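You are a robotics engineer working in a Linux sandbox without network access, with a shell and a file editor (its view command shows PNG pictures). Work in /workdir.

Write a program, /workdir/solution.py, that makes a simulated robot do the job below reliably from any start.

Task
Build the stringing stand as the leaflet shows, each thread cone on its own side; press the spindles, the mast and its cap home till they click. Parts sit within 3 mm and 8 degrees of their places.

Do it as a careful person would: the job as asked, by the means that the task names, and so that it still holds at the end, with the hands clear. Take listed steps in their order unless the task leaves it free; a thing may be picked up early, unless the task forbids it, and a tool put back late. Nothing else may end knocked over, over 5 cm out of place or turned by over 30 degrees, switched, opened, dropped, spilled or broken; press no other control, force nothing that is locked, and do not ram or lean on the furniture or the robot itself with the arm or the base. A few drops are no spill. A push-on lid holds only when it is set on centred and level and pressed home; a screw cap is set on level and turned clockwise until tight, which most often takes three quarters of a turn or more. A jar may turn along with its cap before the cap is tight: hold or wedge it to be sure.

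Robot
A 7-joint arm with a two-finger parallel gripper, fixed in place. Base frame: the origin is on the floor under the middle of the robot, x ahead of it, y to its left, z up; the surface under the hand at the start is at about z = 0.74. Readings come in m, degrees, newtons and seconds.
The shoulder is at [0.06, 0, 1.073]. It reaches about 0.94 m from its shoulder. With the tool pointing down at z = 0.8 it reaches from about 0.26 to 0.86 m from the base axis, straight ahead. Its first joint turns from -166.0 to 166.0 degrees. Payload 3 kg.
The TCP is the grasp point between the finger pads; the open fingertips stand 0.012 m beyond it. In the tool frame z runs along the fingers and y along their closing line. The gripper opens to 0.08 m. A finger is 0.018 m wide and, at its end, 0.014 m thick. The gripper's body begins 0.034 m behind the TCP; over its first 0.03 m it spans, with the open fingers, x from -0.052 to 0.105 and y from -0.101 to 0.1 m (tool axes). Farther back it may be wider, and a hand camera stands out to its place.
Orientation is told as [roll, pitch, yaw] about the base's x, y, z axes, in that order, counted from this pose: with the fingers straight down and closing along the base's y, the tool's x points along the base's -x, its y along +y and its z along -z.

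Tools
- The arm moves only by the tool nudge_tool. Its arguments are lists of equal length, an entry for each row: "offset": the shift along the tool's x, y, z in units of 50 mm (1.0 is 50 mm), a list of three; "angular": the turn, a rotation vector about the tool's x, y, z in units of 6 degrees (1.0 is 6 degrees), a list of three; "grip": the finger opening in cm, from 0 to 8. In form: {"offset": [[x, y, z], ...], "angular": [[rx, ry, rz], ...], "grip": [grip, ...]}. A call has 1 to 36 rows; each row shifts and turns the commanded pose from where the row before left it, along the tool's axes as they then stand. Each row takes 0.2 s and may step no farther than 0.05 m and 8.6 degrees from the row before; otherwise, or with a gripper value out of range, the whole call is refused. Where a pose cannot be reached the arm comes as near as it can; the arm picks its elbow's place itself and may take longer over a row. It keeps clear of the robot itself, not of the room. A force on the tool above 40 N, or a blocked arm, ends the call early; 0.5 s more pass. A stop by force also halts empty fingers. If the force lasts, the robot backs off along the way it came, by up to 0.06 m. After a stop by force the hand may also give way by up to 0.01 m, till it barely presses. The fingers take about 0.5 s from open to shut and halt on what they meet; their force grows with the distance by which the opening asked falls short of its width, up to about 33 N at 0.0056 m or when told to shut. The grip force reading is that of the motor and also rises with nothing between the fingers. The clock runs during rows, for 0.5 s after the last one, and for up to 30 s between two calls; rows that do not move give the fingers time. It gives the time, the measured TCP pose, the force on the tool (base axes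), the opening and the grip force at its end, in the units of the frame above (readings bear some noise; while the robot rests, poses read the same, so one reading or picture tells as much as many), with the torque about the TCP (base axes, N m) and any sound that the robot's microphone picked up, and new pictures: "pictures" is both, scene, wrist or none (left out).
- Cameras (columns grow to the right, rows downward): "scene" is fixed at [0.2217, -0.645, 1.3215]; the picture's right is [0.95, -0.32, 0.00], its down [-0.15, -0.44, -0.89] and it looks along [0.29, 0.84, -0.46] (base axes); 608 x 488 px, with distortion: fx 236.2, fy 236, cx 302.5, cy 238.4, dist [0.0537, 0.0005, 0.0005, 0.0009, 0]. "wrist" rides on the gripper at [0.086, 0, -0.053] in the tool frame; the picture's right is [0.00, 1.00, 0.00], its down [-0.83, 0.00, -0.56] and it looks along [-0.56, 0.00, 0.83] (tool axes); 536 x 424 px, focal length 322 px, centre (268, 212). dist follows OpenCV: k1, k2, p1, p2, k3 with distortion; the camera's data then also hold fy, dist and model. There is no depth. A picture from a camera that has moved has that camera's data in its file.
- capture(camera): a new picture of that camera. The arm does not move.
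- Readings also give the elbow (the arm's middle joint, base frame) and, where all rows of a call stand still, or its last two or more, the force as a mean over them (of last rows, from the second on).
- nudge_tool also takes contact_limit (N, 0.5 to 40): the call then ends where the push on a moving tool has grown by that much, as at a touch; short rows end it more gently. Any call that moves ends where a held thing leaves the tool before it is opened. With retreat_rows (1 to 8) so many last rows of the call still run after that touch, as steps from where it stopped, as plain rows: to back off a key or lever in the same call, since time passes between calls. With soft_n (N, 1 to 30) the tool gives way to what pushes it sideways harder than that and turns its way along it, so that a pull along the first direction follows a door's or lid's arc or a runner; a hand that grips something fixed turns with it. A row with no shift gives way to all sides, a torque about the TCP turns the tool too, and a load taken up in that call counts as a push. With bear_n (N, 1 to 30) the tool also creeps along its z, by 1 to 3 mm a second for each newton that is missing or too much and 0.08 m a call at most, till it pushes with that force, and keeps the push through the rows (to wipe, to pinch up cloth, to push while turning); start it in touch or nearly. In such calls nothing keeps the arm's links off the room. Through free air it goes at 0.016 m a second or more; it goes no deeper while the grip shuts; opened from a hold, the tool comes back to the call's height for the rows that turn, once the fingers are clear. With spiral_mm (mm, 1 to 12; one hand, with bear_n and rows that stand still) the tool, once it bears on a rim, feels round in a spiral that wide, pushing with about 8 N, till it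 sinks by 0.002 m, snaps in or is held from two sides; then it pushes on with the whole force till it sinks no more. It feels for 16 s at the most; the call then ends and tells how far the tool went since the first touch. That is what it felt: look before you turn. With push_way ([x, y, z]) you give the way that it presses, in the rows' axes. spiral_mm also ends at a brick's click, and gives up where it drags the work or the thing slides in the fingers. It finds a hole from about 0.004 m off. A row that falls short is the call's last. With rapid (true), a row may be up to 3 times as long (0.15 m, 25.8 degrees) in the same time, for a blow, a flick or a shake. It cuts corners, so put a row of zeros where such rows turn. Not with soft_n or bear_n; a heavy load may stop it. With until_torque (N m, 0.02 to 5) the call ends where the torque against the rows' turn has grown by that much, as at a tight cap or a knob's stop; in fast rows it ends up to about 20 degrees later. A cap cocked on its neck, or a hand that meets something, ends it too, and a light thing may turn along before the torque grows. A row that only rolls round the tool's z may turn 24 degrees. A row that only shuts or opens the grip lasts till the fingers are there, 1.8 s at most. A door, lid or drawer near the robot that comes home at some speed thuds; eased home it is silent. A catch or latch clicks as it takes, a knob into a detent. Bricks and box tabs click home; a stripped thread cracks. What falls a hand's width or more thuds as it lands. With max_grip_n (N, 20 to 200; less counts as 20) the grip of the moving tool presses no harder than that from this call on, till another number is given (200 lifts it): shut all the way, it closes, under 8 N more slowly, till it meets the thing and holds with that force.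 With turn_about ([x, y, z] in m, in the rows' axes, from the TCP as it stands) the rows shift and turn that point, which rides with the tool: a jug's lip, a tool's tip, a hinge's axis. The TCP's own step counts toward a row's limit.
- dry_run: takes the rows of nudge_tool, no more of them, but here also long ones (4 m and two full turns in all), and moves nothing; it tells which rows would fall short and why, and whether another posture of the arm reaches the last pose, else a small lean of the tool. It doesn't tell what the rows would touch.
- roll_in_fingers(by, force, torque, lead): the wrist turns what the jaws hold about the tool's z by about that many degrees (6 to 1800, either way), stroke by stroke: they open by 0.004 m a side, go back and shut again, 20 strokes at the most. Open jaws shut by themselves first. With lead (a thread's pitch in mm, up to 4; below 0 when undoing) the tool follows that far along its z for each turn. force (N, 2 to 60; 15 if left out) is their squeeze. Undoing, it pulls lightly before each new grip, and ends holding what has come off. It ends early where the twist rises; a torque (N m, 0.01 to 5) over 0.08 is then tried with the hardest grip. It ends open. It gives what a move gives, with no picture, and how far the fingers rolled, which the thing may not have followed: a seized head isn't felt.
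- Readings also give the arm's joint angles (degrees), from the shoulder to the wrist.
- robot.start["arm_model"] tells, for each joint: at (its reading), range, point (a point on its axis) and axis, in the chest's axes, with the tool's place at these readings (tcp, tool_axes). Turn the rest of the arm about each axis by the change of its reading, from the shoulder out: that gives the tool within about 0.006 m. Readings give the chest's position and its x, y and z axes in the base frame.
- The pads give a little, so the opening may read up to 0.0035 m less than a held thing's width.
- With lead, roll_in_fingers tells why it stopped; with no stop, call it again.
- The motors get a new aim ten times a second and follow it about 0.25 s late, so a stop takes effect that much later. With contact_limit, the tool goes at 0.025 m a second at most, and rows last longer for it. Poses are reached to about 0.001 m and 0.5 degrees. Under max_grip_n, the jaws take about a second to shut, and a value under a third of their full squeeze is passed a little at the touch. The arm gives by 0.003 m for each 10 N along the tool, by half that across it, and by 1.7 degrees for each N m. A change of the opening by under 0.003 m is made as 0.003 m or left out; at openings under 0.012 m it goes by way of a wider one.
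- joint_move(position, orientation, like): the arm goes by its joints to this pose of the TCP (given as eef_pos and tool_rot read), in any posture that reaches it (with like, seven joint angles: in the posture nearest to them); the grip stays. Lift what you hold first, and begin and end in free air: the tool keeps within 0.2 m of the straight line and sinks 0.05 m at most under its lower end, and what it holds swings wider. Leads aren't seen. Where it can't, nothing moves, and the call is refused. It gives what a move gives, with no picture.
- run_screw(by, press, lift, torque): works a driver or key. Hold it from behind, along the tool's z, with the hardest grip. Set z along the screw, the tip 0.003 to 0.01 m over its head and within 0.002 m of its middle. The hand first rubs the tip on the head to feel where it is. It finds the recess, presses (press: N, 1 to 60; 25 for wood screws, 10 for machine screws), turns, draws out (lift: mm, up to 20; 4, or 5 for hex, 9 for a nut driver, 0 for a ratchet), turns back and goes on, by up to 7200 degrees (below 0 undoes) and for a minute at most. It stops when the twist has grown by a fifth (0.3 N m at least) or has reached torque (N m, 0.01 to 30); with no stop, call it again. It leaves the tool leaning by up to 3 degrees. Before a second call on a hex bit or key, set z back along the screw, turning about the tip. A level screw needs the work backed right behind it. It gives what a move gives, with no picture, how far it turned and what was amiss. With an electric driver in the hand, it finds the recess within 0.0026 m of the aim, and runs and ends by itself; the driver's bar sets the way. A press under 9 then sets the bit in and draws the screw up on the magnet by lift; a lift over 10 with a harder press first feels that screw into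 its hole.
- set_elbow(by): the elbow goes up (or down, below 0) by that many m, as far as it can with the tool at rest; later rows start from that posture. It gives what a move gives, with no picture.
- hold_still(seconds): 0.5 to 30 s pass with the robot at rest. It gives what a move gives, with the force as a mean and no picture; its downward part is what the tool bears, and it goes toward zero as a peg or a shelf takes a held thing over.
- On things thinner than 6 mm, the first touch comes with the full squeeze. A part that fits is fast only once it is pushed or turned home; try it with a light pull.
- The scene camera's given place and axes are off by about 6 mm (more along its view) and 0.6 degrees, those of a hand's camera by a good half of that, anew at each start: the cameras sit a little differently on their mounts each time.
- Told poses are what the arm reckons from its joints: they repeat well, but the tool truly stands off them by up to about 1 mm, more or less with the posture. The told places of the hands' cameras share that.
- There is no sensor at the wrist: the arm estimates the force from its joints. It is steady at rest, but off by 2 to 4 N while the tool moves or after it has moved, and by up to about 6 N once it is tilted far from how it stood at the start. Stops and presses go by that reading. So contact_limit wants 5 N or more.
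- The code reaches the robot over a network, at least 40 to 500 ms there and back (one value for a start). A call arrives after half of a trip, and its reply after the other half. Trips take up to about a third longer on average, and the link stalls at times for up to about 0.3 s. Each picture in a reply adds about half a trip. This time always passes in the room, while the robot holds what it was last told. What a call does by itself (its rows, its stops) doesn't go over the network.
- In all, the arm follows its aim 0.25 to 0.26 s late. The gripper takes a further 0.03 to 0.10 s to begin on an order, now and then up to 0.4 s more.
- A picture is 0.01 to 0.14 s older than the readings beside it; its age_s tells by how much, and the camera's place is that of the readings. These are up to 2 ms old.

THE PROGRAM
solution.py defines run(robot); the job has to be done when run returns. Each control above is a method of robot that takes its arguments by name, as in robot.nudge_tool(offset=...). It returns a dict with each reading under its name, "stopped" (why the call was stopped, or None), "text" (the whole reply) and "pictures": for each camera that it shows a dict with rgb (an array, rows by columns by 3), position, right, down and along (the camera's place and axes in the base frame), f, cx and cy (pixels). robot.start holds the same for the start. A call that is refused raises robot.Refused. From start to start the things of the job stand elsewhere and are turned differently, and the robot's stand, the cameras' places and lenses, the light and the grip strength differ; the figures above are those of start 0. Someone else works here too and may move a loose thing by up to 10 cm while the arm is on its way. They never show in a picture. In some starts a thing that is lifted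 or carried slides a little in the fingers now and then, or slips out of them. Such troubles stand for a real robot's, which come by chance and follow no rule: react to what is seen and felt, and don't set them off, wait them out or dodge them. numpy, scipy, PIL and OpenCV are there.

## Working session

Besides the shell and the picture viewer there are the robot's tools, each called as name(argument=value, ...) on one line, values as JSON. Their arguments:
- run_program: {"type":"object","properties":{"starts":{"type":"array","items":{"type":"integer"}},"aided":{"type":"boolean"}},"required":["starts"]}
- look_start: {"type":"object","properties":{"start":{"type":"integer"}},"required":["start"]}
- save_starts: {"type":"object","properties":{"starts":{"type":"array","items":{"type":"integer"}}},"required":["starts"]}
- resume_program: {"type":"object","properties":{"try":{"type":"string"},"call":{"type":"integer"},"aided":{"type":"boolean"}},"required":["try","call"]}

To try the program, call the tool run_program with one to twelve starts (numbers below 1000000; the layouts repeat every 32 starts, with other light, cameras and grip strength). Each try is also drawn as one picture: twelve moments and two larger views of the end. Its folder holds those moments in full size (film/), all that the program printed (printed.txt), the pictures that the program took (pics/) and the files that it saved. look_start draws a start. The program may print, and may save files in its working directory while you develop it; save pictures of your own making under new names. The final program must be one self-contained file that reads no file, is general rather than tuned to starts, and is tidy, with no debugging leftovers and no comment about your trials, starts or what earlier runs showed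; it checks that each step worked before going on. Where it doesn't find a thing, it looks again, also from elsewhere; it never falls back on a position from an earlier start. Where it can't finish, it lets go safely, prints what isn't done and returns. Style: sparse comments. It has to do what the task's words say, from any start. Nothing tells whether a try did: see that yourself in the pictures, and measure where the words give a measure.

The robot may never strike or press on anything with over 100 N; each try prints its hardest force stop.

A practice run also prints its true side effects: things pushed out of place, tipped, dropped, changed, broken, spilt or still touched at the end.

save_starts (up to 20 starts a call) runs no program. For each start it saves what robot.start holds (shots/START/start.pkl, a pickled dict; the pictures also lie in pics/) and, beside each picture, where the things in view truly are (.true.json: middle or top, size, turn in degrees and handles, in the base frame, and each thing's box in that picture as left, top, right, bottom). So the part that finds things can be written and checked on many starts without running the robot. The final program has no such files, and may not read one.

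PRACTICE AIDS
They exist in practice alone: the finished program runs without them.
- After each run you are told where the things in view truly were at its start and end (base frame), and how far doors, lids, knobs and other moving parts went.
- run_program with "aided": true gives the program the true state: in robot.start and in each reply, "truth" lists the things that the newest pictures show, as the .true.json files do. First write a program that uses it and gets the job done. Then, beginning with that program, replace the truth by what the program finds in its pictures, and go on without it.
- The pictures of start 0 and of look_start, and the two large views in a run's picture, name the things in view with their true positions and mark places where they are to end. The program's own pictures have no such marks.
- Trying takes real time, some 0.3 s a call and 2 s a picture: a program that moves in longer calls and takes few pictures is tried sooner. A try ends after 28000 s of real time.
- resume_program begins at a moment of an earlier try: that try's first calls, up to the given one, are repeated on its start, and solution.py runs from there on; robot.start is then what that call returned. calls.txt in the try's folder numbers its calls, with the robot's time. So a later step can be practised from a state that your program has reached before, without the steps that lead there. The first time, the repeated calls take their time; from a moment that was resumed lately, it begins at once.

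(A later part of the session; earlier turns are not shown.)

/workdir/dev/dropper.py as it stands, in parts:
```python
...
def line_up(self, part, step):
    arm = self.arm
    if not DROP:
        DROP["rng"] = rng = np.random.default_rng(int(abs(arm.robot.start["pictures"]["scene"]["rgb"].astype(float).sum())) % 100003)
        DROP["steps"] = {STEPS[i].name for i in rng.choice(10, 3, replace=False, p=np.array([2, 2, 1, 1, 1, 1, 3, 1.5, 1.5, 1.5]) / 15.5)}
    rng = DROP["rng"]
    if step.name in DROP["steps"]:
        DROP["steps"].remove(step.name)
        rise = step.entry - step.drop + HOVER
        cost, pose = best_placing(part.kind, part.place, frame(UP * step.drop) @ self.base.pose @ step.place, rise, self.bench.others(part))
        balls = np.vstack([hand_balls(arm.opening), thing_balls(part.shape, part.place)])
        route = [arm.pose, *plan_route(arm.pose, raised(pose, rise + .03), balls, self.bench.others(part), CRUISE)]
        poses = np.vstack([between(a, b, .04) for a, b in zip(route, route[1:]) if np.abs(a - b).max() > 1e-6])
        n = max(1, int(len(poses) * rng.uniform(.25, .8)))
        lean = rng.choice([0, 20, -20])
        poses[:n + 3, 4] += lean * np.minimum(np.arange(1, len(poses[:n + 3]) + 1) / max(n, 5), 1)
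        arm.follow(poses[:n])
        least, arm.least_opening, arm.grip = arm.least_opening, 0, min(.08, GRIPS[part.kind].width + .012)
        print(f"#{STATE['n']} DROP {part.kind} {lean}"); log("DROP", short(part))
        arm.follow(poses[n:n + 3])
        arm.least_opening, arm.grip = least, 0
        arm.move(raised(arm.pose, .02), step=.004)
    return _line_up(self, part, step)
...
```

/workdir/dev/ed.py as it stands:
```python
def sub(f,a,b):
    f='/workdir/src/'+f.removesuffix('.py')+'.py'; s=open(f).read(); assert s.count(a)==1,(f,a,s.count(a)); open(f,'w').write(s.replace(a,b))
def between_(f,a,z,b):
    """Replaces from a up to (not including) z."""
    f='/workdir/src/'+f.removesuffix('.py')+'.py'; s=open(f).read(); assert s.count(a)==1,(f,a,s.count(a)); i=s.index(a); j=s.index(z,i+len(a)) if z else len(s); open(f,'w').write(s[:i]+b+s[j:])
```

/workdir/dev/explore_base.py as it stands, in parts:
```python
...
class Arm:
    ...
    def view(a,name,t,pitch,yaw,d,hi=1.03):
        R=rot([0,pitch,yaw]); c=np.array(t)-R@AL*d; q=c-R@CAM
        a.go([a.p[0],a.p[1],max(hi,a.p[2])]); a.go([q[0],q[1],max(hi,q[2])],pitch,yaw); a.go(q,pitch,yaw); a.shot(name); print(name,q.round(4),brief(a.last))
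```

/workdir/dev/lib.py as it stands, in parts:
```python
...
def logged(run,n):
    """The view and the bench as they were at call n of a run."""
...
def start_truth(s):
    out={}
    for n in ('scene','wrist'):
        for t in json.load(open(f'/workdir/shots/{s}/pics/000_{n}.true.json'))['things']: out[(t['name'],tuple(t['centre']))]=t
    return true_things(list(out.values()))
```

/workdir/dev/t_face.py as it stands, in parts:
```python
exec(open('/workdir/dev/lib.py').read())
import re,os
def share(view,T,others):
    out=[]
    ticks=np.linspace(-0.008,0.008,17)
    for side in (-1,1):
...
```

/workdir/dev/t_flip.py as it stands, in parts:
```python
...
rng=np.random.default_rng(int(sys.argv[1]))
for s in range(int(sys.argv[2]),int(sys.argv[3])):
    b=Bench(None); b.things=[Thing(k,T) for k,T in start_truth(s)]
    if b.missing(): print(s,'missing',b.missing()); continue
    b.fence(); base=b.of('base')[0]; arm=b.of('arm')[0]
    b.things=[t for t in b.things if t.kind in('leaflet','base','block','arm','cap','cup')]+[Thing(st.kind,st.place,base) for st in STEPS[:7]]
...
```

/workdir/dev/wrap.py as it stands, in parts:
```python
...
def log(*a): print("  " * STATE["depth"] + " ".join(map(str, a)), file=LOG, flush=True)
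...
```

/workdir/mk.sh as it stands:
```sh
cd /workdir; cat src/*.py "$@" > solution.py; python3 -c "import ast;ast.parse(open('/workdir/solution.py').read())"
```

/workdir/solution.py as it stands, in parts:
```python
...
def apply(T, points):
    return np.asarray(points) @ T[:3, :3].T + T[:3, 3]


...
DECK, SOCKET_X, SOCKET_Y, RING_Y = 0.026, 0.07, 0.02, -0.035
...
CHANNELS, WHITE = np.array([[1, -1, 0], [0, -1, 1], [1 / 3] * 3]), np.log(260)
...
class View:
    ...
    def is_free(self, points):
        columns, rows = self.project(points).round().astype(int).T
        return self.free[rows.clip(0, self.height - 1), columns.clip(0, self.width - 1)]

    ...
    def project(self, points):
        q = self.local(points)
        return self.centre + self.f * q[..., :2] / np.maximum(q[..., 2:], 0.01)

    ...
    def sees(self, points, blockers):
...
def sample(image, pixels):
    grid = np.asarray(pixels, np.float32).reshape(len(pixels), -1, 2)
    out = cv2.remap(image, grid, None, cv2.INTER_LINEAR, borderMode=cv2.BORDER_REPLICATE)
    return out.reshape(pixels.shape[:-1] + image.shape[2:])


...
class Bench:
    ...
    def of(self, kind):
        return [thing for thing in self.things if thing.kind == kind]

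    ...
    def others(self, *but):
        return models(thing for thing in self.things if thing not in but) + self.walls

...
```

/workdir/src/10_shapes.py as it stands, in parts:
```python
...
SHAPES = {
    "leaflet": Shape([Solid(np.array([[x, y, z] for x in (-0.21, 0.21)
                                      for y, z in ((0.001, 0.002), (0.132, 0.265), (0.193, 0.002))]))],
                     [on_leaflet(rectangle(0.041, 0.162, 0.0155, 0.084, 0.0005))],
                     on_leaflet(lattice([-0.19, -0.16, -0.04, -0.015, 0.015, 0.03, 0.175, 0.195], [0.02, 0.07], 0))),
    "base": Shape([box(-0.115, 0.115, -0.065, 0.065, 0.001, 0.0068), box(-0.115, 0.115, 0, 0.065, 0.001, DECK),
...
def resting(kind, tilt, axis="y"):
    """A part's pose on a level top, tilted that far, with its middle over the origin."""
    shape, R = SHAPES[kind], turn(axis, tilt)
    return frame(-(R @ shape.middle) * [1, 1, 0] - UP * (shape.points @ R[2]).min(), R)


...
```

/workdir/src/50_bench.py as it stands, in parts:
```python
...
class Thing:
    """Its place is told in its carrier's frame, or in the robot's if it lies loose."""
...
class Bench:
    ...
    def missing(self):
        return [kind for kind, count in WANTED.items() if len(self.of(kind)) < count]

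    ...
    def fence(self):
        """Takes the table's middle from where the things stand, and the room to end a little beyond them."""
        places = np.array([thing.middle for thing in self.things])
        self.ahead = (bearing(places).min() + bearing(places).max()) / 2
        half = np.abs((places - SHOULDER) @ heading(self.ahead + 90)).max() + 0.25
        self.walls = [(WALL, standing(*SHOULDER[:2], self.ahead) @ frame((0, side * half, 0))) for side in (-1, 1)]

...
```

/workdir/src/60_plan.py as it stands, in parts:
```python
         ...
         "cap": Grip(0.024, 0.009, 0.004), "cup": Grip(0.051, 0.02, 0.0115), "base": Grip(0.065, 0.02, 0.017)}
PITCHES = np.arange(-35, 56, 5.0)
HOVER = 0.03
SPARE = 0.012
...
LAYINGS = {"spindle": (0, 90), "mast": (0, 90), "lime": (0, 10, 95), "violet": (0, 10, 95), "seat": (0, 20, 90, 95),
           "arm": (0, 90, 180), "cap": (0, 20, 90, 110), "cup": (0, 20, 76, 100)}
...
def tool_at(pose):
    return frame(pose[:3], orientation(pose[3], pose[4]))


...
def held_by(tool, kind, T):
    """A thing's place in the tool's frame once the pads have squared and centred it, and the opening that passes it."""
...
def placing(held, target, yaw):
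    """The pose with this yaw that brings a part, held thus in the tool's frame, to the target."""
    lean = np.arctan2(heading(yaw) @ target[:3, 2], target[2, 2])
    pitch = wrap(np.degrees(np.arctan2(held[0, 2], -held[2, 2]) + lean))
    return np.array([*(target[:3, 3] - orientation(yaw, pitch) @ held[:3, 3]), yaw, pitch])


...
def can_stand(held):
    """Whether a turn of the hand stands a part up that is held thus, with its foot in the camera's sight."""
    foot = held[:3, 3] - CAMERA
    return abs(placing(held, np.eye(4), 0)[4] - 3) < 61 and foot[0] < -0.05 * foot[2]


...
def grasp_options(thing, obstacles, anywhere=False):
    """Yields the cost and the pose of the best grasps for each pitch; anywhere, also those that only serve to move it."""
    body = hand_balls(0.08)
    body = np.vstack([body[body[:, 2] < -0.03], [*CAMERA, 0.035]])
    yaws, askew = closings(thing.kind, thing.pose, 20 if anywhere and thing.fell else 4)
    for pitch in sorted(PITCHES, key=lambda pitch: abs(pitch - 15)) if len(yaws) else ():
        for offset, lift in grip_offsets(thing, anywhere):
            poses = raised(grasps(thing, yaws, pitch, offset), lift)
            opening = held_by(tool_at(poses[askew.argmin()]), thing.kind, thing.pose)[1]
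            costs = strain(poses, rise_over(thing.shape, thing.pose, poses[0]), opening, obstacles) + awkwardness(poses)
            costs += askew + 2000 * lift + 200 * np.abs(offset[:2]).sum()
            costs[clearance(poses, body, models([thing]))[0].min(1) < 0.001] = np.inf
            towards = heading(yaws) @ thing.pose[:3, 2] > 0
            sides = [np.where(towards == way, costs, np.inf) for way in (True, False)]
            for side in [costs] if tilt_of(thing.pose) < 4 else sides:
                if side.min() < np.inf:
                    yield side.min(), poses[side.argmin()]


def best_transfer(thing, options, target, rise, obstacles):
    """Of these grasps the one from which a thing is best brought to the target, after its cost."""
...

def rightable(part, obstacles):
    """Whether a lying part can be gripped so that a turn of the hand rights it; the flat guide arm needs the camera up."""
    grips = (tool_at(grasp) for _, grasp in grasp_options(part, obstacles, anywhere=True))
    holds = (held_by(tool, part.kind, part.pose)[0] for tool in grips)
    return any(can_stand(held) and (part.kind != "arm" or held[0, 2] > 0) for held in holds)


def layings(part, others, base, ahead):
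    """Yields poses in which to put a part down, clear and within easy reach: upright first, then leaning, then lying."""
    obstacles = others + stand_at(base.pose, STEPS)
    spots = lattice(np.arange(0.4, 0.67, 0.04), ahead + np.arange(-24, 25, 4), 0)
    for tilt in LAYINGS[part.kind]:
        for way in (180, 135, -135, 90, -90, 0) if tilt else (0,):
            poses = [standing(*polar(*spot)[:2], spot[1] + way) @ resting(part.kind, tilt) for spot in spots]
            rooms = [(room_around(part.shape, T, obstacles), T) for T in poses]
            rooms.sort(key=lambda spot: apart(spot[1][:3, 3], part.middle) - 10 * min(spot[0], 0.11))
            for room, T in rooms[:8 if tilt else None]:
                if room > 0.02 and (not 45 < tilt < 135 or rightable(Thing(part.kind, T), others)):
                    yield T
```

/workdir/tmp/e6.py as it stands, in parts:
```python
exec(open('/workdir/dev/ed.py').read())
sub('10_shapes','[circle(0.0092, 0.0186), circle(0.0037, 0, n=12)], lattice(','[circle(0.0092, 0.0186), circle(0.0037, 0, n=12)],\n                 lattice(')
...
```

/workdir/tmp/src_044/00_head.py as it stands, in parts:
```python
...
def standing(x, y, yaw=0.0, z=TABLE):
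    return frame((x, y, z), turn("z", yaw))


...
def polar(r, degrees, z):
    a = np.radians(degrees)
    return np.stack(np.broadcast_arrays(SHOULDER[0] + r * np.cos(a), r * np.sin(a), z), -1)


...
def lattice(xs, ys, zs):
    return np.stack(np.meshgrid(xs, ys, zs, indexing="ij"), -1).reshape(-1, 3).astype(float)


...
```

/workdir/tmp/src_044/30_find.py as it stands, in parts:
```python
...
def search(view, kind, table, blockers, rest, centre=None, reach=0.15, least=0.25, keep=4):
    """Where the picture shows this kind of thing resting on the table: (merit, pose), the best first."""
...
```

```bash
cd /workdir && grep -n PITCHES src/*.py && python3 - <<'EOF'
exec(open('dev/ed.py').read())
sub('60_plan','PITCHES = np.arange(-35, 56, 5.0)\n','')
sub('60_plan','''    for pitch in sorted(PITCHES, key''','''    pitches = np.arange(-50 if anywhere else -35, 56, 5.0)
    for pitch in sorted(pitches, key''')
s=open('dev/t_flip.py').read()
s=s.replace('''for s in range(int(sys.argv[2]),int(sys.argv[3])):
    b=Bench(None); b.things=[Thing(k,T) for k,T in start_truth(s)]
    if b.missing(): print(s,'missing',b.missing()); continue
    b.fence(); base''','''import re
for run in sorted(glob.glob('/workdir/runs/039_start*')+glob.glob('/workdir/runs/030_start*'))[int(sys.argv[2])::2]:
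    s=run[24:]; b=logged(run,int(re.search(r'fit_near view(\\d+) arm',open(run+'/log.txt').read()).group(1)))[1]
    base''')
open('dev/t_flip.py','w').write(s)
EOF
export OMP_NUM_THREADS=1; (timeout 550 python3 dev/t_flip.py 0 0 > tmp/f1.txt 2>&1 & timeout 550 python3 dev/t_flip.py 1 1 > tmp/f2.txt 2>&1; wait); cat tmp/f1.txt tmp/f2.txt
```

```text
src/60_plan.py:10:PITCHES = np.arange(-35, 56, 5.0)
src/60_plan.py:145:    for pitch in sorted(PITCHES, key=lambda pitch: abs(pitch - 15)) if len(yaws) else ():
40 [r0.65 b14 y1 t180] g(y175 p40 o0)->(y180 p-50) c23 [r0.61 b16 y180 t90] g(y2 p-45 o-66)->(y0 p45) c27 [r0.52 b16 y0 t0] 14s
42 [r0.60 b-48 y17 t180] g(y17 p45 o-0)->(y180 p-45) c14 [r0.61 b-48 y-180 t90] g(y-2 p-45 o-66)->(y0 p45) c27 [r0.52 b-28 y0 t0] 16s
44 [r0.57 b-35 y-129 t180] g(y51 p40 o0)->(y180 p-50) c10 [r0.41 b-30 y-180 t90] g(y0 p15 o-65)->(y0 p15) c12 [r0.41 b-30 y-180 t90] g(y0 p15 o-65)->(y0 p15) c12 [r0.41 b-30 y-180 t90] g(y0 p15 o-65)->(y0 p15) c12 [r0.41 b-30 y-180 t90] g(y0 p15 o-65)->(y0 p15) c12 [r0.41 b-30 y-180 t90] 48s
46 [r0.71 b8 y-106 t180] g(y69 p35 o-60)->(y180 p-55) c29 [r0.41 b22 y-180 t90] g(y-0 p15 o-65)->(y0 p15) c12 [r0.41 b22 y-180 t90] g(y-0 p15 o-65)->(y0 p15) c12 [r0.41 b22 y-180 t90] g(y-0 p15 o-65)->(y0 p15) c12 [r0.41 b22 y-180 t90] g(y-0 p15 o-65)->(y0 p15) c12 [r0.41 b22 y-180 t90] 62s
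48 [r0.64 b23 y-13 t180] g(y167 p40 o0)->(y180 p-50) c17 [r0.61 b22 y-180 t90] g(y2 p-45 o-66)->(y0 p45) c27 [r0.52 b18 y0 t0] 14s
50 [r0.57 b-19 y130 t180] g(y-56 p35 o-0)->(y180 p-55) c41 [r0.53 b7 y-180 t90] g(y3 p-40 o-66)->(y0 p50) c30 [r0.52 b11 y0 t0] 11s
006 [r0.64 b-42 y19 t180] g(y19 p40 o0)->(y180 p-50) c17 [r0.61 b-44 y-180 t90] g(y2 p-45 o-66)->(y0 p45) c27 [r0.52 b-28 y0 t0] 18s
056 [r0.62 b10 y106 t180] g(y-74 p40 o-0)->(y180 p-50) c10 [r0.49 b18 y-180 t90] g(y3 p-40 o-66)->(y0 p50) c29 [r0.40 b18 y0 t0] 15s
071 [r0.51 b-28 y-49 t180] g(y-49 p40 o0)->(y180 p-50) c11 [r0.49 b-29 y-180 t90] g(y3 p-40 o-66)->(y0 p50) c29 [r0.40 b-29 y0 t0] 12s
091 [r0.46 b32 y-11 t180] g(y-11 p40 o0)->(y180 p-50) c10 [r0.45 b30 y180 t90] g(y6 p-40 o-67)->(y-0 p50) c38 [r0.40 b22 y0 t0] 16s
097 [r0.44 b-13 y175 t180] g(y-5 p40 o-0)->(y180 p-50) c10 [r0.45 b-5 y-180 t90] g(y6 p-40 o-67)->(y-0 p50) c39 [r0.40 b-5 y0 t0] 17s
118 [r0.59 b28 y-9 t180] g(y-9 p40 o0)->(y180 p-50) c17 [r0.57 b26 y-180 t90] g(y3 p-40 o-66)->(y0 p50) c29 [r0.48 b26 y0 t0] 15s
41 [r0.58 b-18 y70 t180] g(y-110 p40 o0)->(y180 p-50) c12 [r0.41 b15 y-180 t90] g(y0 p15 o-65)->(y0 p15) c12 [r0.41 b15 y-180 t90] g(y0 p15 o-65)->(y0 p15) c12 [r0.41 b15 y-180 t90] g(y0 p15 o-65)->(y0 p15) c12 [r0.41 b15 y-180 t90] g(y0 p15 o-65)->(y0 p15) c12 [r0.41 b15 y-180 t90] 61s
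43 [r0.51 b-30 y-137 t180] g(y43 p40 o0)->(y180 p-50) c10 [r0.49 b-29 y-180 t90] g(y3 p-40 o-66)->(y-0 p50) c30 [r0.44 b-29 y0 t0] 12s
45 [r0.49 b-44 y153 t180] g(y-27 p40 o-0)->(y180 p-50) c10 [r0.41 b-30 y-180 t90] g(y0 p15 o-65)->(y0 p15) c12 [r0.41 b-30 y-180 t90] g(y0 p15 o-65)->(y0 p15) c12 [r0.41 b-30 y-180 t90] g(y0 p15 o-65)->(y0 p15) c12 [r0.41 b-30 y-180 t90] g(y0 p15 o-65)->(y0 p15) c12 [r0.41 b-30 y-180 t90] 53s
47 [r0.60 b-3 y148 t180] g(y-32 p45 o0)->(y180 p-45) c14 [r0.61 b-1 y-180 t90] g(y2 p-45 o-66)->(y0 p45) c27 [r0.52 b-1 y0 t0] 17s
49 [r0.59 b-89 y-1 t180] g(y-1 p35 o-0)->(y180 p-55) c14 [r0.41 b-25 y-180 t90] g(y-0 p15 o-65)->(y-0 p15) c12 [r0.41 b-25 y-180 t90] g(y-0 p15 o-65)->(y-0 p15) c12 [r0.41 b-25 y-180 t90] g(y-0 p15 o-65)->(y-0 p15) c12 [r0.41 b-25 y-180 t90] g(y-0 p15 o-65)->(y-0 p15) c12 [r0.41 b-25 y-180 t90] 43s
51 [r0.39 b-26 y19 t180] g(y19 p40 o0)->(y180 p-50) c10 [r0.41 b-23 y-180 t90] g(y-0 p15 o-65)->(y-0 p15) c12 [r0.41 b-23 y-180 t90] g(y-0 p15 o-65)->(y-0 p15) c12 [r0.41 b-23 y-180 t90] g(y-0 p15 o-65)->(y-0 p15) c12 [r0.41 b-23 y-180 t90] g(y-0 p15 o-65)->(y-0 p15) c12 [r0.41 b-23 y-180 t90] 51s
039 [r0.59 b-36 y25 t180] g(y25 p35 o0)->(y180 p-55) c11 [r0.49 b-29 y-180 t90] g(y3 p-40 o-66)->(y0 p50) c30 [r0.44 b-29 y0 t0] 10s
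060 [r0.34 b-2 y167 t180] g(y-13 p40 o-0)->(y180 p-50) c10 [r0.41 b27 y-180 t90] g(y-0 p15 o-65)->(y0 p15) c12 [r0.41 b27 y-180 t90] g(y-0 p15 o-65)->(y0 p15) c12 [r0.41 b27 y-180 t90] g(y-0 p15 o-65)->(y0 p15) c12 [r0.41 b27 y-180 t90] g(y-0 p15 o-65)->(y0 p15) c12 [r0.41 b27 y-180 t90] 41s
090 [r0.42 b-41 y-12 t180] g(y-12 p40 o0)->(y180 p-50) c10 [r0.41 b-29 y-180 t90] g(y-0 p15 o-65)->(y-0 p15) c12 [r0.41 b-29 y-180 t90] g(y-0 p15 o-65)->(y-0 p15) c12 [r0.41 b-29 y-180 t90] g(y-0 p15 o-65)->(y-0 p15) c12 [r0.41 b-29 y-180 t90] g(y-0 p15 o-65)->(y-0 p15) c12 [r0.41 b-29 y-180 t90] 36s
092 [r0.43 b-7 y-51 t180] g(y-48 p40 o0)->(y180 p-50) c18 [r0.41 b-17 y-180 t90] g(y0 p15 o-65)->(y0 p15) c12 [r0.41 b-17 y-180 t90] g(y0 p15 o-65)->(y0 p15) c12 [r0.41 b-17 y-180 t90] g(y0 p15 o-65)->(y0 p15) c12 [r0.41 b-17 y-180 t90] g(y0 p15 o-65)->(y0 p15) c12 [r0.41 b-17 y-180 t90] 48s
103 [r0.59 b-29 y-60 t180] g(y-60 p40 o0)->(y180 p-50) c17 [r0.53 b-29 y-180 t90] g(y3 p-40 o-66)->(y0 p50) c29 [r0.44 b-29 y0 t0] 10s
55 [r0.31 b-29 y-85 t180] g(y-85 p40 o-0)->(y180 p-50) c11 [r0.41 b-34 y-180 t90] g(y0 p15 o-65)->(y0 p15) c12 [r0.41 b-34 y-180 t90] g(y0 p15 o-65)->(y0 p15) c12 [r0.41 b-34 y-180 t90] g(y0 p15 o-65)->(y0 p15) c12 [r0.41 b-34 y-180 t90] g(y0 p15 o-65)->(y0 p15) c12 [r0.41 b-34 y-180 t90] 37s
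```

```bash
cd /workdir && cat > dev/t_flip2.py <<'EOF'
exec(open('/workdir/dev/lib.py').read())
far=[(SHAPES['cap'],standing(0,2))]
down=Thing('arm',standing(.55,0,20)@resting('arm',180,'x')); o1=list(grasp_options(down,far,True))
for r in (.42,.5,.58,.66):
  for way in (180,135,90,45,0,-45,-90,-135):
    T=standing(*polar(r,0,0)[:2],way)@resting('arm',90); c1,g1=best_transfer(down,o1,T,.06,far)
    up=Thing('arm',T); o2=list(grasp_options(up,far,True)); line=f'{r} {way} c1 {c1:.0f}'
    for mid in (True,False):
        oo=[o for o in o2 if (o[1][2]<.85)==mid]
        res=[(*best_transfer(up,oo,standing(*polar(.5,0,0)[:2],w)@resting('arm',0),.06,far),w) for w in (0,90)]
        c,g,w=min(res,key=lambda x:x[0])
        line+=' | '+('%.0f y%.0f p%.0f z%.3f w%d'%(c,g[3],g[4],g[2],w) if g is not None else '-')
    print(line,flush=True)
EOF
OMP_NUM_THREADS=1 python3 dev/t_flip2.py
```

```text
0.42 180 c1 10 | - | -
0.42 135 c1 9 | - | -
0.42 90 c1 9 | - | -
0.42 45 c1 28 | - | -
0.42 0 c1 inf | 10 y180 p-50 z0.830 w0 | 22 y180 p-50 z0.890 w0
0.42 -45 c1 inf | 9 y135 p-50 z0.830 w0 | 21 y135 p-50 z0.890 w0
0.42 -90 c1 27 | 9 y90 p-50 z0.830 w0 | 21 y90 p-50 z0.890 w0
0.42 -135 c1 27 | - | 27 y45 p-40 z0.891 w0
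0.5 180 c1 10 | - | 29 y-0 p-40 z0.891 w0
0.5 135 c1 9 | - | -
0.5 90 c1 9 | - | -
0.5 45 c1 26 | - | -
0.5 0 c1 inf | 10 y180 p-50 z0.830 w0 | 22 y180 p-50 z0.890 w0
0.5 -45 c1 inf | 9 y135 p-50 z0.830 w0 | 21 y135 p-50 z0.890 w0
0.5 -90 c1 27 | 9 y90 p-50 z0.830 w0 | 21 y90 p-50 z0.890 w0
0.5 -135 c1 27 | - | 26 y45 p-40 z0.891 w0
0.58 180 c1 10 | - | 27 y-0 p-45 z0.891 w0
0.58 135 c1 9 | - | 33 y-45 p-40 z0.891 w0
0.58 90 c1 9 | - | -
0.58 45 c1 24 | - | -
0.58 0 c1 inf | 10 y180 p-50 z0.830 w0 | 22 y180 p-45 z0.891 w0
0.58 -45 c1 inf | 9 y135 p-50 z0.830 w0 | 21 y135 p-50 z0.890 w0
0.58 -90 c1 27 | 9 y90 p-50 z0.830 w0 | 21 y90 p-50 z0.890 w0
0.58 -135 c1 27 | - | 24 y45 p-45 z0.891 w0
0.66 180 c1 inf | - | 27 y-0 p-45 z0.891 w0
0.66 135 c1 24 | - | 25 y-45 p-40 z0.891 w0
0.66 90 c1 9 | - | -
0.66 45 c1 23 | - | -
0.66 0 c1 27 | - | -
0.66 -45 c1 26 | 17 y135 p-50 z0.830 w0 | 24 y135 p-45 z0.891 w0
0.66 -90 c1 27 | 9 y90 p-50 z0.830 w0 | 21 y90 p-50 z0.890 w0
0.66 -135 c1 inf | 18 y45 p-50 z0.830 w0 | 22 y45 p-45 z0.891 w0
```

```bash
cd /workdir && python3 - <<'EOF'
exec(open('dev/ed.py').read())
between_('60_plan','def rightable(','def layings(','''def rightable(part, obstacles):
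    """Whether a lying part can be gripped so that a turn of the hand stands it up."""
    def serves(held):
        # Over the flat guide arm the hand has little room to lean.
        return can_stand(held) and (part.kind != "arm" or 0 < placing(held, np.eye(4), 0)[4] < 52)

    return any(serves(held_by(tool_at(grasp), part.kind, part.pose)[0])
               for _, grasp in grasp_options(part, obstacles, anywhere=True))


''')
sub('60_plan','''    spots = lattice(np.arange(0.4, 0.67, 0.04), ahead + np.arange(-24, 25, 4), 0)
    for tilt in LAYINGS[part.kind]:
''','''    for tilt in LAYINGS[part.kind]:
        nearest = 0.5 if (part.kind, tilt) == ("arm", 90) else 0.4
        spots = lattice(np.arange(nearest, 0.67, 0.04), ahead + np.arange(-24, 25, 4), 0)
''')
EOF
export OMP_NUM_THREADS=1; (timeout 550 python3 dev/t_flip.py 0 0 > tmp/f1.txt 2>&1 & timeout 550 python3 dev/t_flip.py 1 1 > tmp/f2.txt 2>&1; wait); cat tmp/f1.txt tmp/f2.txt | cut -c1-250
```

```text
40 [r0.65 b14 y1 t180] g(y1 p35 o0)->(y180 p-55) c17 [r0.59 b16 y180 t90] g(y2 p-45 o-66)->(y0 p45) c27 [r0.52 b16 y0 t0] 15s
42 [r0.60 b-48 y17 t180] g(y20 p45 o0)->(y180 p-45) c27 [r0.63 b-44 y-180 t90] g(y2 p-45 o-66)->(y0 p45) c27 [r0.52 b-28 y0 t0] 16s
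44 [r0.57 b-35 y-129 t180] g(y46 p45 o-0)->(y180 p-45) c27 [r0.63 b-30 y-180 t90] g(y2 p-45 o-66)->(y0 p45) c27 [r0.40 b18 y0 t0] 15s
46 [r0.71 b8 y-106 t180] g(y80 p45 o-0)->(y180 p-45) c27 [r0.63 b22 y-180 t90] g(y2 p-45 o-66)->(y0 p45) c27 [r0.44 b66 y0 t0] 19s
48 [r0.64 b23 y-13 t180] g(y-23 p45 o0)->(y180 p-45) c38 [r0.63 b22 y-180 t90] g(y2 p-45 o-66)->(y0 p45) c27 [r0.52 b18 y0 t0] 15s
50 [r0.57 b-19 y130 t180] g(y-56 p35 o-0)->(y180 p-55) c41 [r0.55 b7 y-180 t90] g(y3 p-40 o-66)->(y-0 p50) c30 [r0.52 b11 y0 t0] 12s
006 [r0.64 b-42 y19 t180] g(y28 p45 o0)->(y180 p-45) c36 [r0.63 b-44 y-180 t90] g(y2 p-45 o-66)->(y-0 p45) c27 [r0.52 b-28 y0 t0] 16s
056 [r0.62 b10 y106 t180] g(y-74 p40 o-0)->(y180 p-50) c10 [r0.51 b18 y-180 t90] g(y3 p-40 o-66)->(y0 p50) c29 [r0.40 b18 y0 t0] 15s
071 [r0.51 b-28 y-49 t180] g(y-49 p40 o0)->(y180 p-50) c11 [r0.51 b-29 y-180 t90] g(y3 p-40 o-66)->(y0 p50) c29 [r0.40 b-29 y0 t0] 12s
091 [r0.46 b32 y-11 t180] g(y-11 p40 o0)->(y180 p-50) c10 [r0.51 b18 y-180 t90] g(y3 p-40 o-66)->(y0 p50) c29 [r0.44 b18 y0 t0] 16s
097 [r0.44 b-13 y175 t180] g(y-5 p40 o-0)->(y180 p-50) c10 [r0.51 b31 y-180 t90] g(y3 p-40 o-66)->(y0 p50) c30 [r0.48 b35 y0 t0] 17s
118 [r0.59 b28 y-9 t180] g(y-9 p35 o0)->(y180 p-55) c12 [r0.55 b26 y-180 t90] g(y3 p-40 o-66)->(y0 p50) c29 [r0.48 b26 y0 t0] 14s
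41 [r0.58 b-18 y70 t180] g(y-110 p40 o0)->(y180 p-50) c12 [r0.51 b19 y180 t90] g(y3 p-40 o-66)->(y-0 p50) c29 [r0.48 b19 y0 t0] 16s
43 [r0.51 b-30 y-137 t180] g(y43 p40 o0)->(y180 p-50) c10 [r0.51 b-29 y-180 t90] g(y3 p-40 o-66)->(y-0 p50) c30 [r0.44 b-29 y0 t0] 12s
45 [r0.49 b-44 y153 t180] g(y-27 p40 o-0)->(y180 p-50) c10 [r0.51 b18 y180 t90] g(y3 p-40 o-66)->(y0 p50) c29 [r0.48 b18 y0 t0] 16s
47 [r0.60 b-3 y148 t180] g(y-32 p40 o-0)->(y180 p-50) c10 [r0.59 b-1 y-180 t90] g(y2 p-45 o-66)->(y0 p45) c27 [r0.52 b-1 y0 t0] 17s
49 [r0.59 b-89 y-1 t180] g(y-1 p35 o-0)->(y180 p-55) c18 [r0.59 b-29 y-180 t90] g(y-2 p-45 o-66)->(y0 p45) c27 [r0.52 b-29 y0 t0] 13s
51 [r0.39 b-26 y19 t180] g(y19 p40 o0)->(y180 p-50) c10 [r0.51 b21 y-180 t90] g(y3 p-40 o-66)->(y0 p50) c29 [r0.44 b21 y0 t0] 17s
039 [r0.59 b-36 y25 t180] g(y25 p35 o0)->(y180 p-55) c11 [r0.51 b-29 y-180 t90] g(y3 p-40 o-66)->(y0 p50) c30 [r0.44 b-29 y0 t0] 11s
060 [r0.34 b-2 y167 t180] g(y-13 p40 o-0)->(y180 p-50) c10 [r0.51 b31 y180 t90] g(y3 p-40 o-66)->(y0 p50) c30 [r0.48 b31 y0 t0] 12s
090 [r0.42 b-41 y-12 t180] g(y-12 p40 o0)->(y180 p-50) c10 [r0.51 b-29 y-180 t90] g(y3 p-40 o-66)->(y0 p50) c29 [r0.44 b-29 y0 t0] 12s
092 [r0.43 b-7 y-51 t180] g(y-48 p35 o0)->(y180 p-55) c17 [r0.55 b27 y-180 t90] g(y3 p-40 o-66)->(y0 p50) c30 [r0.48 b31 y0 t0] 15s
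103 [r0.59 b-29 y-60 t180] g(y-60 p35 o-0)->(y180 p-55) c14 [r0.51 b-29 y-180 t90] g(y3 p-40 o-66)->(y0 p50) c30 [r0.44 b-29 y0 t0] 10s
55 [r0.31 b-29 y-85 t180] g(y-85 p40 o-0)->(y180 p-50) c11 [r0.51 b14 y-180 t90] g(y3 p-40 o-66)->(y0 p50) c30 [r0.44 b14 y0 t0] 11s
```

```bash
cd /workdir && python3 - <<'EOF'
exec(open('dev/ed.py').read())
sub('60_plan','''        nearest = 0.5 if (part.kind, tilt) == ("arm", 90) else 0.4
        spots = lattice(np.arange(nearest, 0.67, 0.04), ahead''','''        reach = (0.5, 0.6) if (part.kind, tilt) == ("arm", 90) else (0.4, 0.67)
        spots = lattice(np.arange(*reach, 0.04), ahead''')
EOF
sh mk.sh dev/wrap.py dev/resume.py
```

```text
(no output)
```

resume_program(try="040_start164", call=226)

```text
start 164: the program ran to its end; ended at 918 s after 153 calls; force stops 0; side effects: none; picture: runs/045_start164/film.png
truly, at the start (base frame, m): stringing stand base middle [0.605, 0.004, 0.753], turned -85.0 degrees; cone seat middle [0.517, 0.175, 0.751], turned -15.0 degrees; lime thread cone middle [0.701, 0.188, 0.798], turned 26.0 degrees; cone seat middle [0.769, 0.437, 0.751], turned -54.0 degrees; violet thread cone middle [0.484, 0.32, 0.798], turned 99.0 degrees; thread guide arm middle [0.476, -0.014, 0.746], turned 107.0 degrees; small bead cup middle [0.534, 0.438, 0.753], turned 44.0 degrees; cone spindle middle [0.581, -0.222, 0.803], turned -107.0 degrees; cone spindle middle [0.565, -0.275, 0.803], turned -107.0 degrees; square mast middle [0.548, -0.327, 0.85], turned -107.0 degrees; mast cap middle [0.679, -0.272, 0.75], turned -156.0 degrees; spindle block middle [0.565, -0.275, 0.754], turned -107.0 degrees
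truly, at the end (base frame, m): stringing stand base middle [0.605, 0.004, 0.753], turned -85.0 degrees; cone seat middle [0.618, 0.076, 0.777], turned -64.0 degrees; lime thread cone middle [0.617, 0.075, 0.835], turned 14.0 degrees; cone seat middle [0.632, -0.064, 0.777], turned 97.0 degrees; violet thread cone middle [0.633, -0.064, 0.835], turned 25.0 degrees; thread guide arm middle [0.625, 0.005, 0.932], turned 96.0 degrees; small bead cup middle [0.57, 0.0, 0.761], turned -65.0 degrees; square mast middle [0.625, 0.006, 0.849], turned -85.0 degrees; mast cap middle [0.625, 0.006, 0.948], turned -59.0 degrees
The stand is built.
153 calls 40 pics 302s cpu 92s
```

```bash
cd /workdir && grep -v "^ *#\|travel\|^ *< " runs/045_start164/log.txt | cut -c1-200 | head -70
```

```text
fence  -> None s0.00
> carry_out guide arm
  > mount guide arm
    > fetch guide arm
      > make_room guide arm
      choose guide arm -> (arm[0.4750 -0.0151 0.7400 y107.1 t0.0] (0.4750 -0.0151 0.7560 y-72.9 p15.0)) s0.00
      > review arm[0.4750 -0.0151 0.7400 y107.1 t0.0]
        > retrace arm[0.4750 -0.0151 0.7400 y107.1 t0.0]
          > glance view2 arm[0.4750 -0.0151 0.7400 y107.1 t0.0]
            riders leaflet[0.8336 -0.0462 0.7400 y-86.6 t0.0] -> () s0.00
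            riders base[0.6045 0.0040 0.7400 y-83.8 t0.0] -> ((. [-0.0700 0.0200 0.0370 y0.0 t0.0]) (. [0.0700 0.0200 0.0370 y0.0 t0.0]) (. [-0.0700 0.0200 0.0260 y0.0 t0.0]) (. [0.0700 0.0200 0.0260 
            riders block[0.5639 -0.2749 0.7400 y-107.1 t0.0] -> () s0.67
            riders cap[0.6786 -0.2727 0.7400 y-0.0 t0.0] -> () s0.69
            riders cup[0.5316 0.4340 0.7400 y-0.0 t0.0] -> () s0.69
          find_fallen (view2 view4 view6) arm[0.4750 -0.0151 0.7400 y107.1 t0.0] ([0.4877 -0.0106 0.7510 y-68.8 t90.0] [0.4757 -0.0118 0.7613 y111.5 t90.0] [0.4750 -0.0105 0.7530 y111.7 t90.0] [0.4887
          find_fallen (view9 view12 view15 view2 view4 view6) arm[0.4754 -0.0130 0.7517 y111.0 t91.2] ([0.4754 -0.0130 0.7517 y111.0 t91.2] [0.4868 -0.0087 0.7511 y111.0 t88.8] [0.4863 -0.0081 0.7510 
          tell_ends (view9 view12 view15) (view2 view4 view6) arm[0.4754 -0.0130 0.7517 y111.0 t91.2] -> True s0.19
          tell_faces (view9 view12 view15) arm[0.4753 -0.0122 0.7510 y111.1 t90.0] [0.4750 -0.0151 0.7400 y107.1 t0.0] -> None s0.19
      choose guide arm -> (arm[0.4865 -0.0079 0.7510 y111.1 t90.0] None) s0.19
      > relay arm[0.4865 -0.0079 0.7510 y111.1 t90.0]
      > unblock arm[0.4865 -0.0079 0.7510 y111.1 t90.0]
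      > drag arm[0.4865 -0.0079 0.7510 y111.1 t90.0]
      choose guide arm -> (arm[0.4865 -0.0079 0.7510 y111.1 t90.0] None) s0.19
      > review arm[0.4865 -0.0079 0.7510 y111.1 t90.0]
        > retrace arm[0.4865 -0.0079 0.7510 y111.1 t90.0]
          > glance view22 arm[0.4865 -0.0079 0.7510 y111.1 t90.0]
            riders leaflet[0.8381 -0.0466 0.7400 y-86.1 t0.0] -> () s0.19
            riders base[0.6058 0.0033 0.7400 y-84.3 t0.0] -> ((. [-0.0700 0.0200 0.0370 y0.0 t0.0]) (. [0.0700 0.0200 0.0370 y0.0 t0.0]) (. [-0.0700 0.0200 0.0260 y0.0 t0.0]) (. [0.0700 0.0200 0.0260 
            riders block[0.5662 -0.2759 0.7400 y-107.1 t0.0] -> () s0.66
            riders cap[0.6813 -0.2738 0.7400 y-0.0 t0.0] -> () s0.69
            riders cup[0.5316 0.4340 0.7400 y-0.0 t0.0] -> () s0.70
          find_fallen (view22 view24 view26) arm[0.4865 -0.0079 0.7510 y111.1 t90.0] ([0.4933 -0.0079 0.7400 y111.2 t0.0] [0.4937 -0.0069 0.7460 y111.4 t0.0] [0.4917 -0.0097 0.7510 y111.1 t90.0] [0.50
          find_fallen (view29 view32 view35 view22 view24 view26) arm[0.4925 -0.0054 0.7398 y111.1 t1.4] ([0.4925 -0.0054 0.7398 y111.1 t1.4] [0.4919 -0.0056 0.7529 y150.4 t178.6] [0.4925 -0.0045 0.74
          tell_ends (view29 view32 view35) (view22 view24 view26) arm[0.4925 -0.0054 0.7398 y111.1 t1.4] -> True s0.36
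          tell_faces (view29 view32 view35) arm[0.4929 -0.0048 0.7407 y111.2 t2.1] [0.4865 -0.0079 0.7510 y111.1 t90.0] -> None s0.36
      choose guide arm -> (arm[0.4925 -0.0050 0.7527 y111.2 t177.9] None) s0.36
      > relay arm[0.4925 -0.0050 0.7527 y111.2 t177.9]
        > pick arm[0.4925 -0.0050 0.7527 y111.2 t177.9] (0.4927 -0.0049 0.7575 y111.2 p35.0)
          > take_hold arm[0.4925 -0.0050 0.7527 y111.2 t177.9] (0.4927 -0.0049 0.7575 y111.2 p35.0)
            fit_near view38 arm[0.4925 -0.0050 0.7527 y111.2 t177.9] -> (0.754 [0.4925 -0.0044 0.7527 y111.2 t177.9]) s0.75
        > put_down arm[0.4925 -0.0045 0.7825 y111.2 t179.9] [0.5465 0.2479 0.8250 y-153.0 t90.0]
          fit_held view43 arm[0.4925 -0.0045 0.7825 y111.2 t179.9] -> 0.6792 s0.15
          fit_held view46 arm[0.5463 0.2476 0.8546 y11.9 t89.8] -> 0.6566 s0.34
          > release arm[0.5469 0.2477 0.8262 y102.9 t89.9] [0.5465 0.2479 0.8250 y-153.0 t90.0] None
      choose guide arm -> (arm[0.5465 0.2479 0.8250 y-153.0 t90.0] None) s0.34
      > review arm[0.5465 0.2479 0.8250 y-153.0 t90.0]
        > retrace arm[0.5465 0.2479 0.8250 y-153.0 t90.0]
          > glance view51 arm[0.5465 0.2479 0.8250 y-153.0 t90.0]
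            riders leaflet[0.8377 -0.0455 0.7400 y-86.2 t0.0] -> () s0.34
            riders base[0.6056 0.0043 0.7400 y-84.3 t0.0] -> ((. [-0.0700 0.0200 0.0370 y0.0 t0.0]) (. [0.0700 0.0200 0.0370 y0.0 t0.0]) (. [-0.0700 0.0200 0.0260 y0.0 t0.0]) (. [0.0700 0.0200 0.0260 
            riders block[0.5660 -0.2747 0.7400 y-107.1 t0.0] -> () s0.67
            riders cap[0.6810 -0.2726 0.7400 y-0.0 t0.0] -> () s0.67
            riders cup[0.5316 0.4340 0.7400 y-0.0 t0.0] -> () s0.67
          find_fallen (view51 view53 view55) arm[0.5465 0.2479 0.8250 y-153.0 t90.0] ([0.5375 0.2406 0.8250 y27.3 t90.0] [0.5484 0.2459 0.8250 y-157.6 t90.0] [0.5477 0.2477 0.8250 y-143.6 t90.0] [0.54
          find_fallen (view58 view61 view64 view51 view53 view55) arm[0.5374 0.2412 0.8255 y-86.8 t90.1] ([0.5374 0.2412 0.8255 y-86.8 t90.1] [0.5483 0.2467 0.8250 y-39.8 t89.9] [0.5480 0.2473 0.8250 
          tell_ends (view58 view61 view64) (view51 view53 view55) arm[0.5374 0.2412 0.8255 y-86.8 t90.1] -> True s0.05
          tell_faces (view58 view61 view64) arm[0.5475 0.2470 0.8258 y116.7 t90.0] [0.5465 0.2479 0.8250 y-153.0 t90.0] -> None s0.05
      choose guide arm -> (arm[0.5475 0.2470 0.8258 y116.7 t90.0] None) s0.05
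      > relay arm[0.5475 0.2470 0.8258 y116.7 t90.0]
        > pick arm[0.5475 0.2470 0.8258 y116.7 t90.0] (0.5431 0.2180 0.8916 y26.7 p-40.0)
          > take_hold arm[0.5475 0.2470 0.8258 y116.7 t90.0] (0.5431 0.2180 0.8916 y26.7 p-40.0)
            fit_near view67 arm[0.5475 0.2470 0.8258 y116.7 t90.0] -> (0.7346 [0.5473 0.2478 0.8258 y117.8 t90.0]) s0.73
        > put_down arm[0.5584 0.2261 0.8543 y27.9 t89.8] [0.5233 0.2361 0.7400 y27.0 t0.0]
          fit_held view72 arm[0.5584 0.2261 0.8543 y27.9 t89.8] -> 0.3139 s0.07
          fit_held view75 arm[0.5232 0.2359 0.7701 y27.8 t0.0] -> 0.3011 s0.16
          > release arm[0.5231 0.2367 0.7410 y27.2 t0.2] [0.5233 0.2361 0.7400 y27.0 t0.0] None
      choose guide arm -> (arm[0.5233 0.2361 0.7400 y27.0 t0.0] (0.5233 0.2361 0.7560 y27.0 p15.0)) s0.16
      > review arm[0.5233 0.2361 0.7400 y27.0 t0.0]
        > glance view82 arm[0.5233 0.2361 0.7400 y27.0 t0.0]
          riders leaflet[0.8377 -0.0455 0.7400 y-86.2 t0.0] -> () s0.16
```

View /workdir/runs/045_start164/film.png

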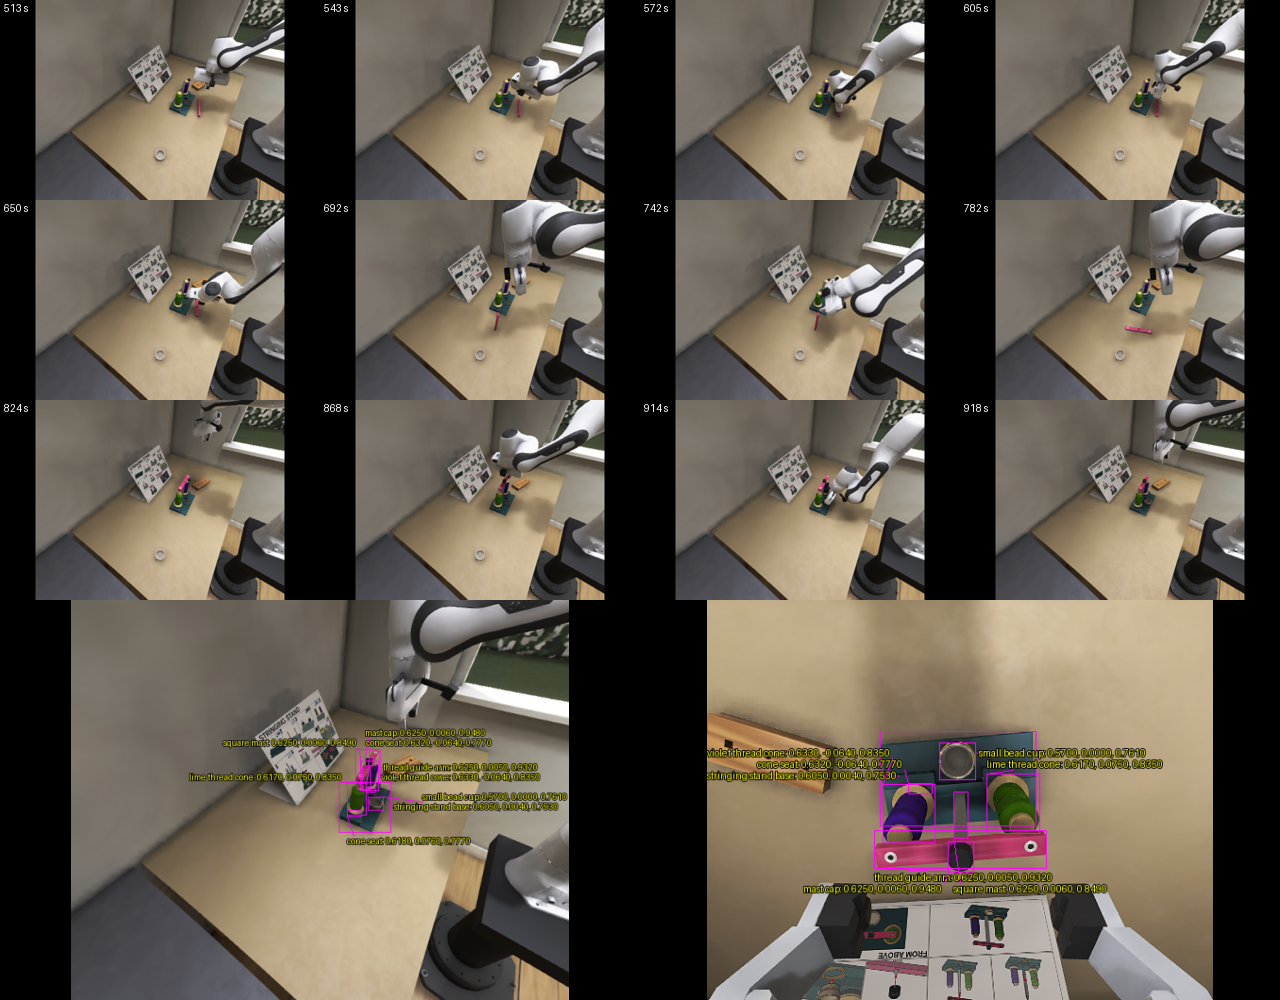

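```bash
cd /workdir && sed -e 's/^        DROP\["steps"\] = .*/        DROP["steps"] = {"guide arm"}/' -e 's/lean = rng.choice(\[0, 20, -20\])/lean = rng.choice([20, -20, 30])/' dev/dropper.py > dev/dropper_arm.py && sh mk.sh dev/wrap.py dev/dropper_arm.py && tail -28 solution.py | head -12; cat > dev/endface.py <<'EOF'
exec(open('/workdir/dev/lib.py').read())
import re,os
for run in sorted(glob.glob(f'/workdir/runs/{sys.argv[1]}_start*')):
    ns=sorted(int(re.findall(r'v(\d+)',os.path.basename(f))[0]) for f in glob.glob(run+'/v*.pkl'))
    out=[]; ticks=np.linspace(-0.008,0.008,17)
    for n in ns[-8:]:
        v,b=logged(run,n); a=b.of('arm')[0]
        if a.carrier is None: continue
        for side in (-1,1):
            P=apply(a.pose,lattice(side*SOCKET_X+ticks,ticks,0.012))
            if v.sees(P,b.others(a)).all() and v.is_free(P).all():
                pink=sample(v.level,v.project(P))@CHANNELS[0]; out.append(np.mean(pink<np.percentile(pink,(10,90)).mean()))
    log=open(run+'/log.txt').read()
    print(run[14:],np.round(out,2),re.findall(r'choose guide arm -> \(arm\[.*? t([\d.]+)\]',log))
EOF
OMP_NUM_THREADS=1 python3 dev/endface.py 044; OMP_NUM_THREADS=1 python3 dev/endface.py 045
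```

```text
# ---- development: lets parts fall on their way
_line_up = Job.line_up
DROP = {}
def line_up(self, part, step):
    arm = self.arm
    if not DROP:
        DROP["rng"] = rng = np.random.default_rng(int(abs(arm.robot.start["pictures"]["scene"]["rgb"].astype(float).sum())) % 100003)
        DROP["steps"] = {"guide arm"}
    rng = DROP["rng"]
    if step.name in DROP["steps"]:
        DROP["steps"].remove(step.name)
044_start164 [0.22 0.24 0.21 0.27 0.27] ['0.0', '89.4', '89.4', '0.0']
045_start164 [0.45 0.46 0.45 0.5  0.49] ['0.0', '90.0', '90.0', '177.9', '90.0', '90.0', '0.0', '0.0']
```

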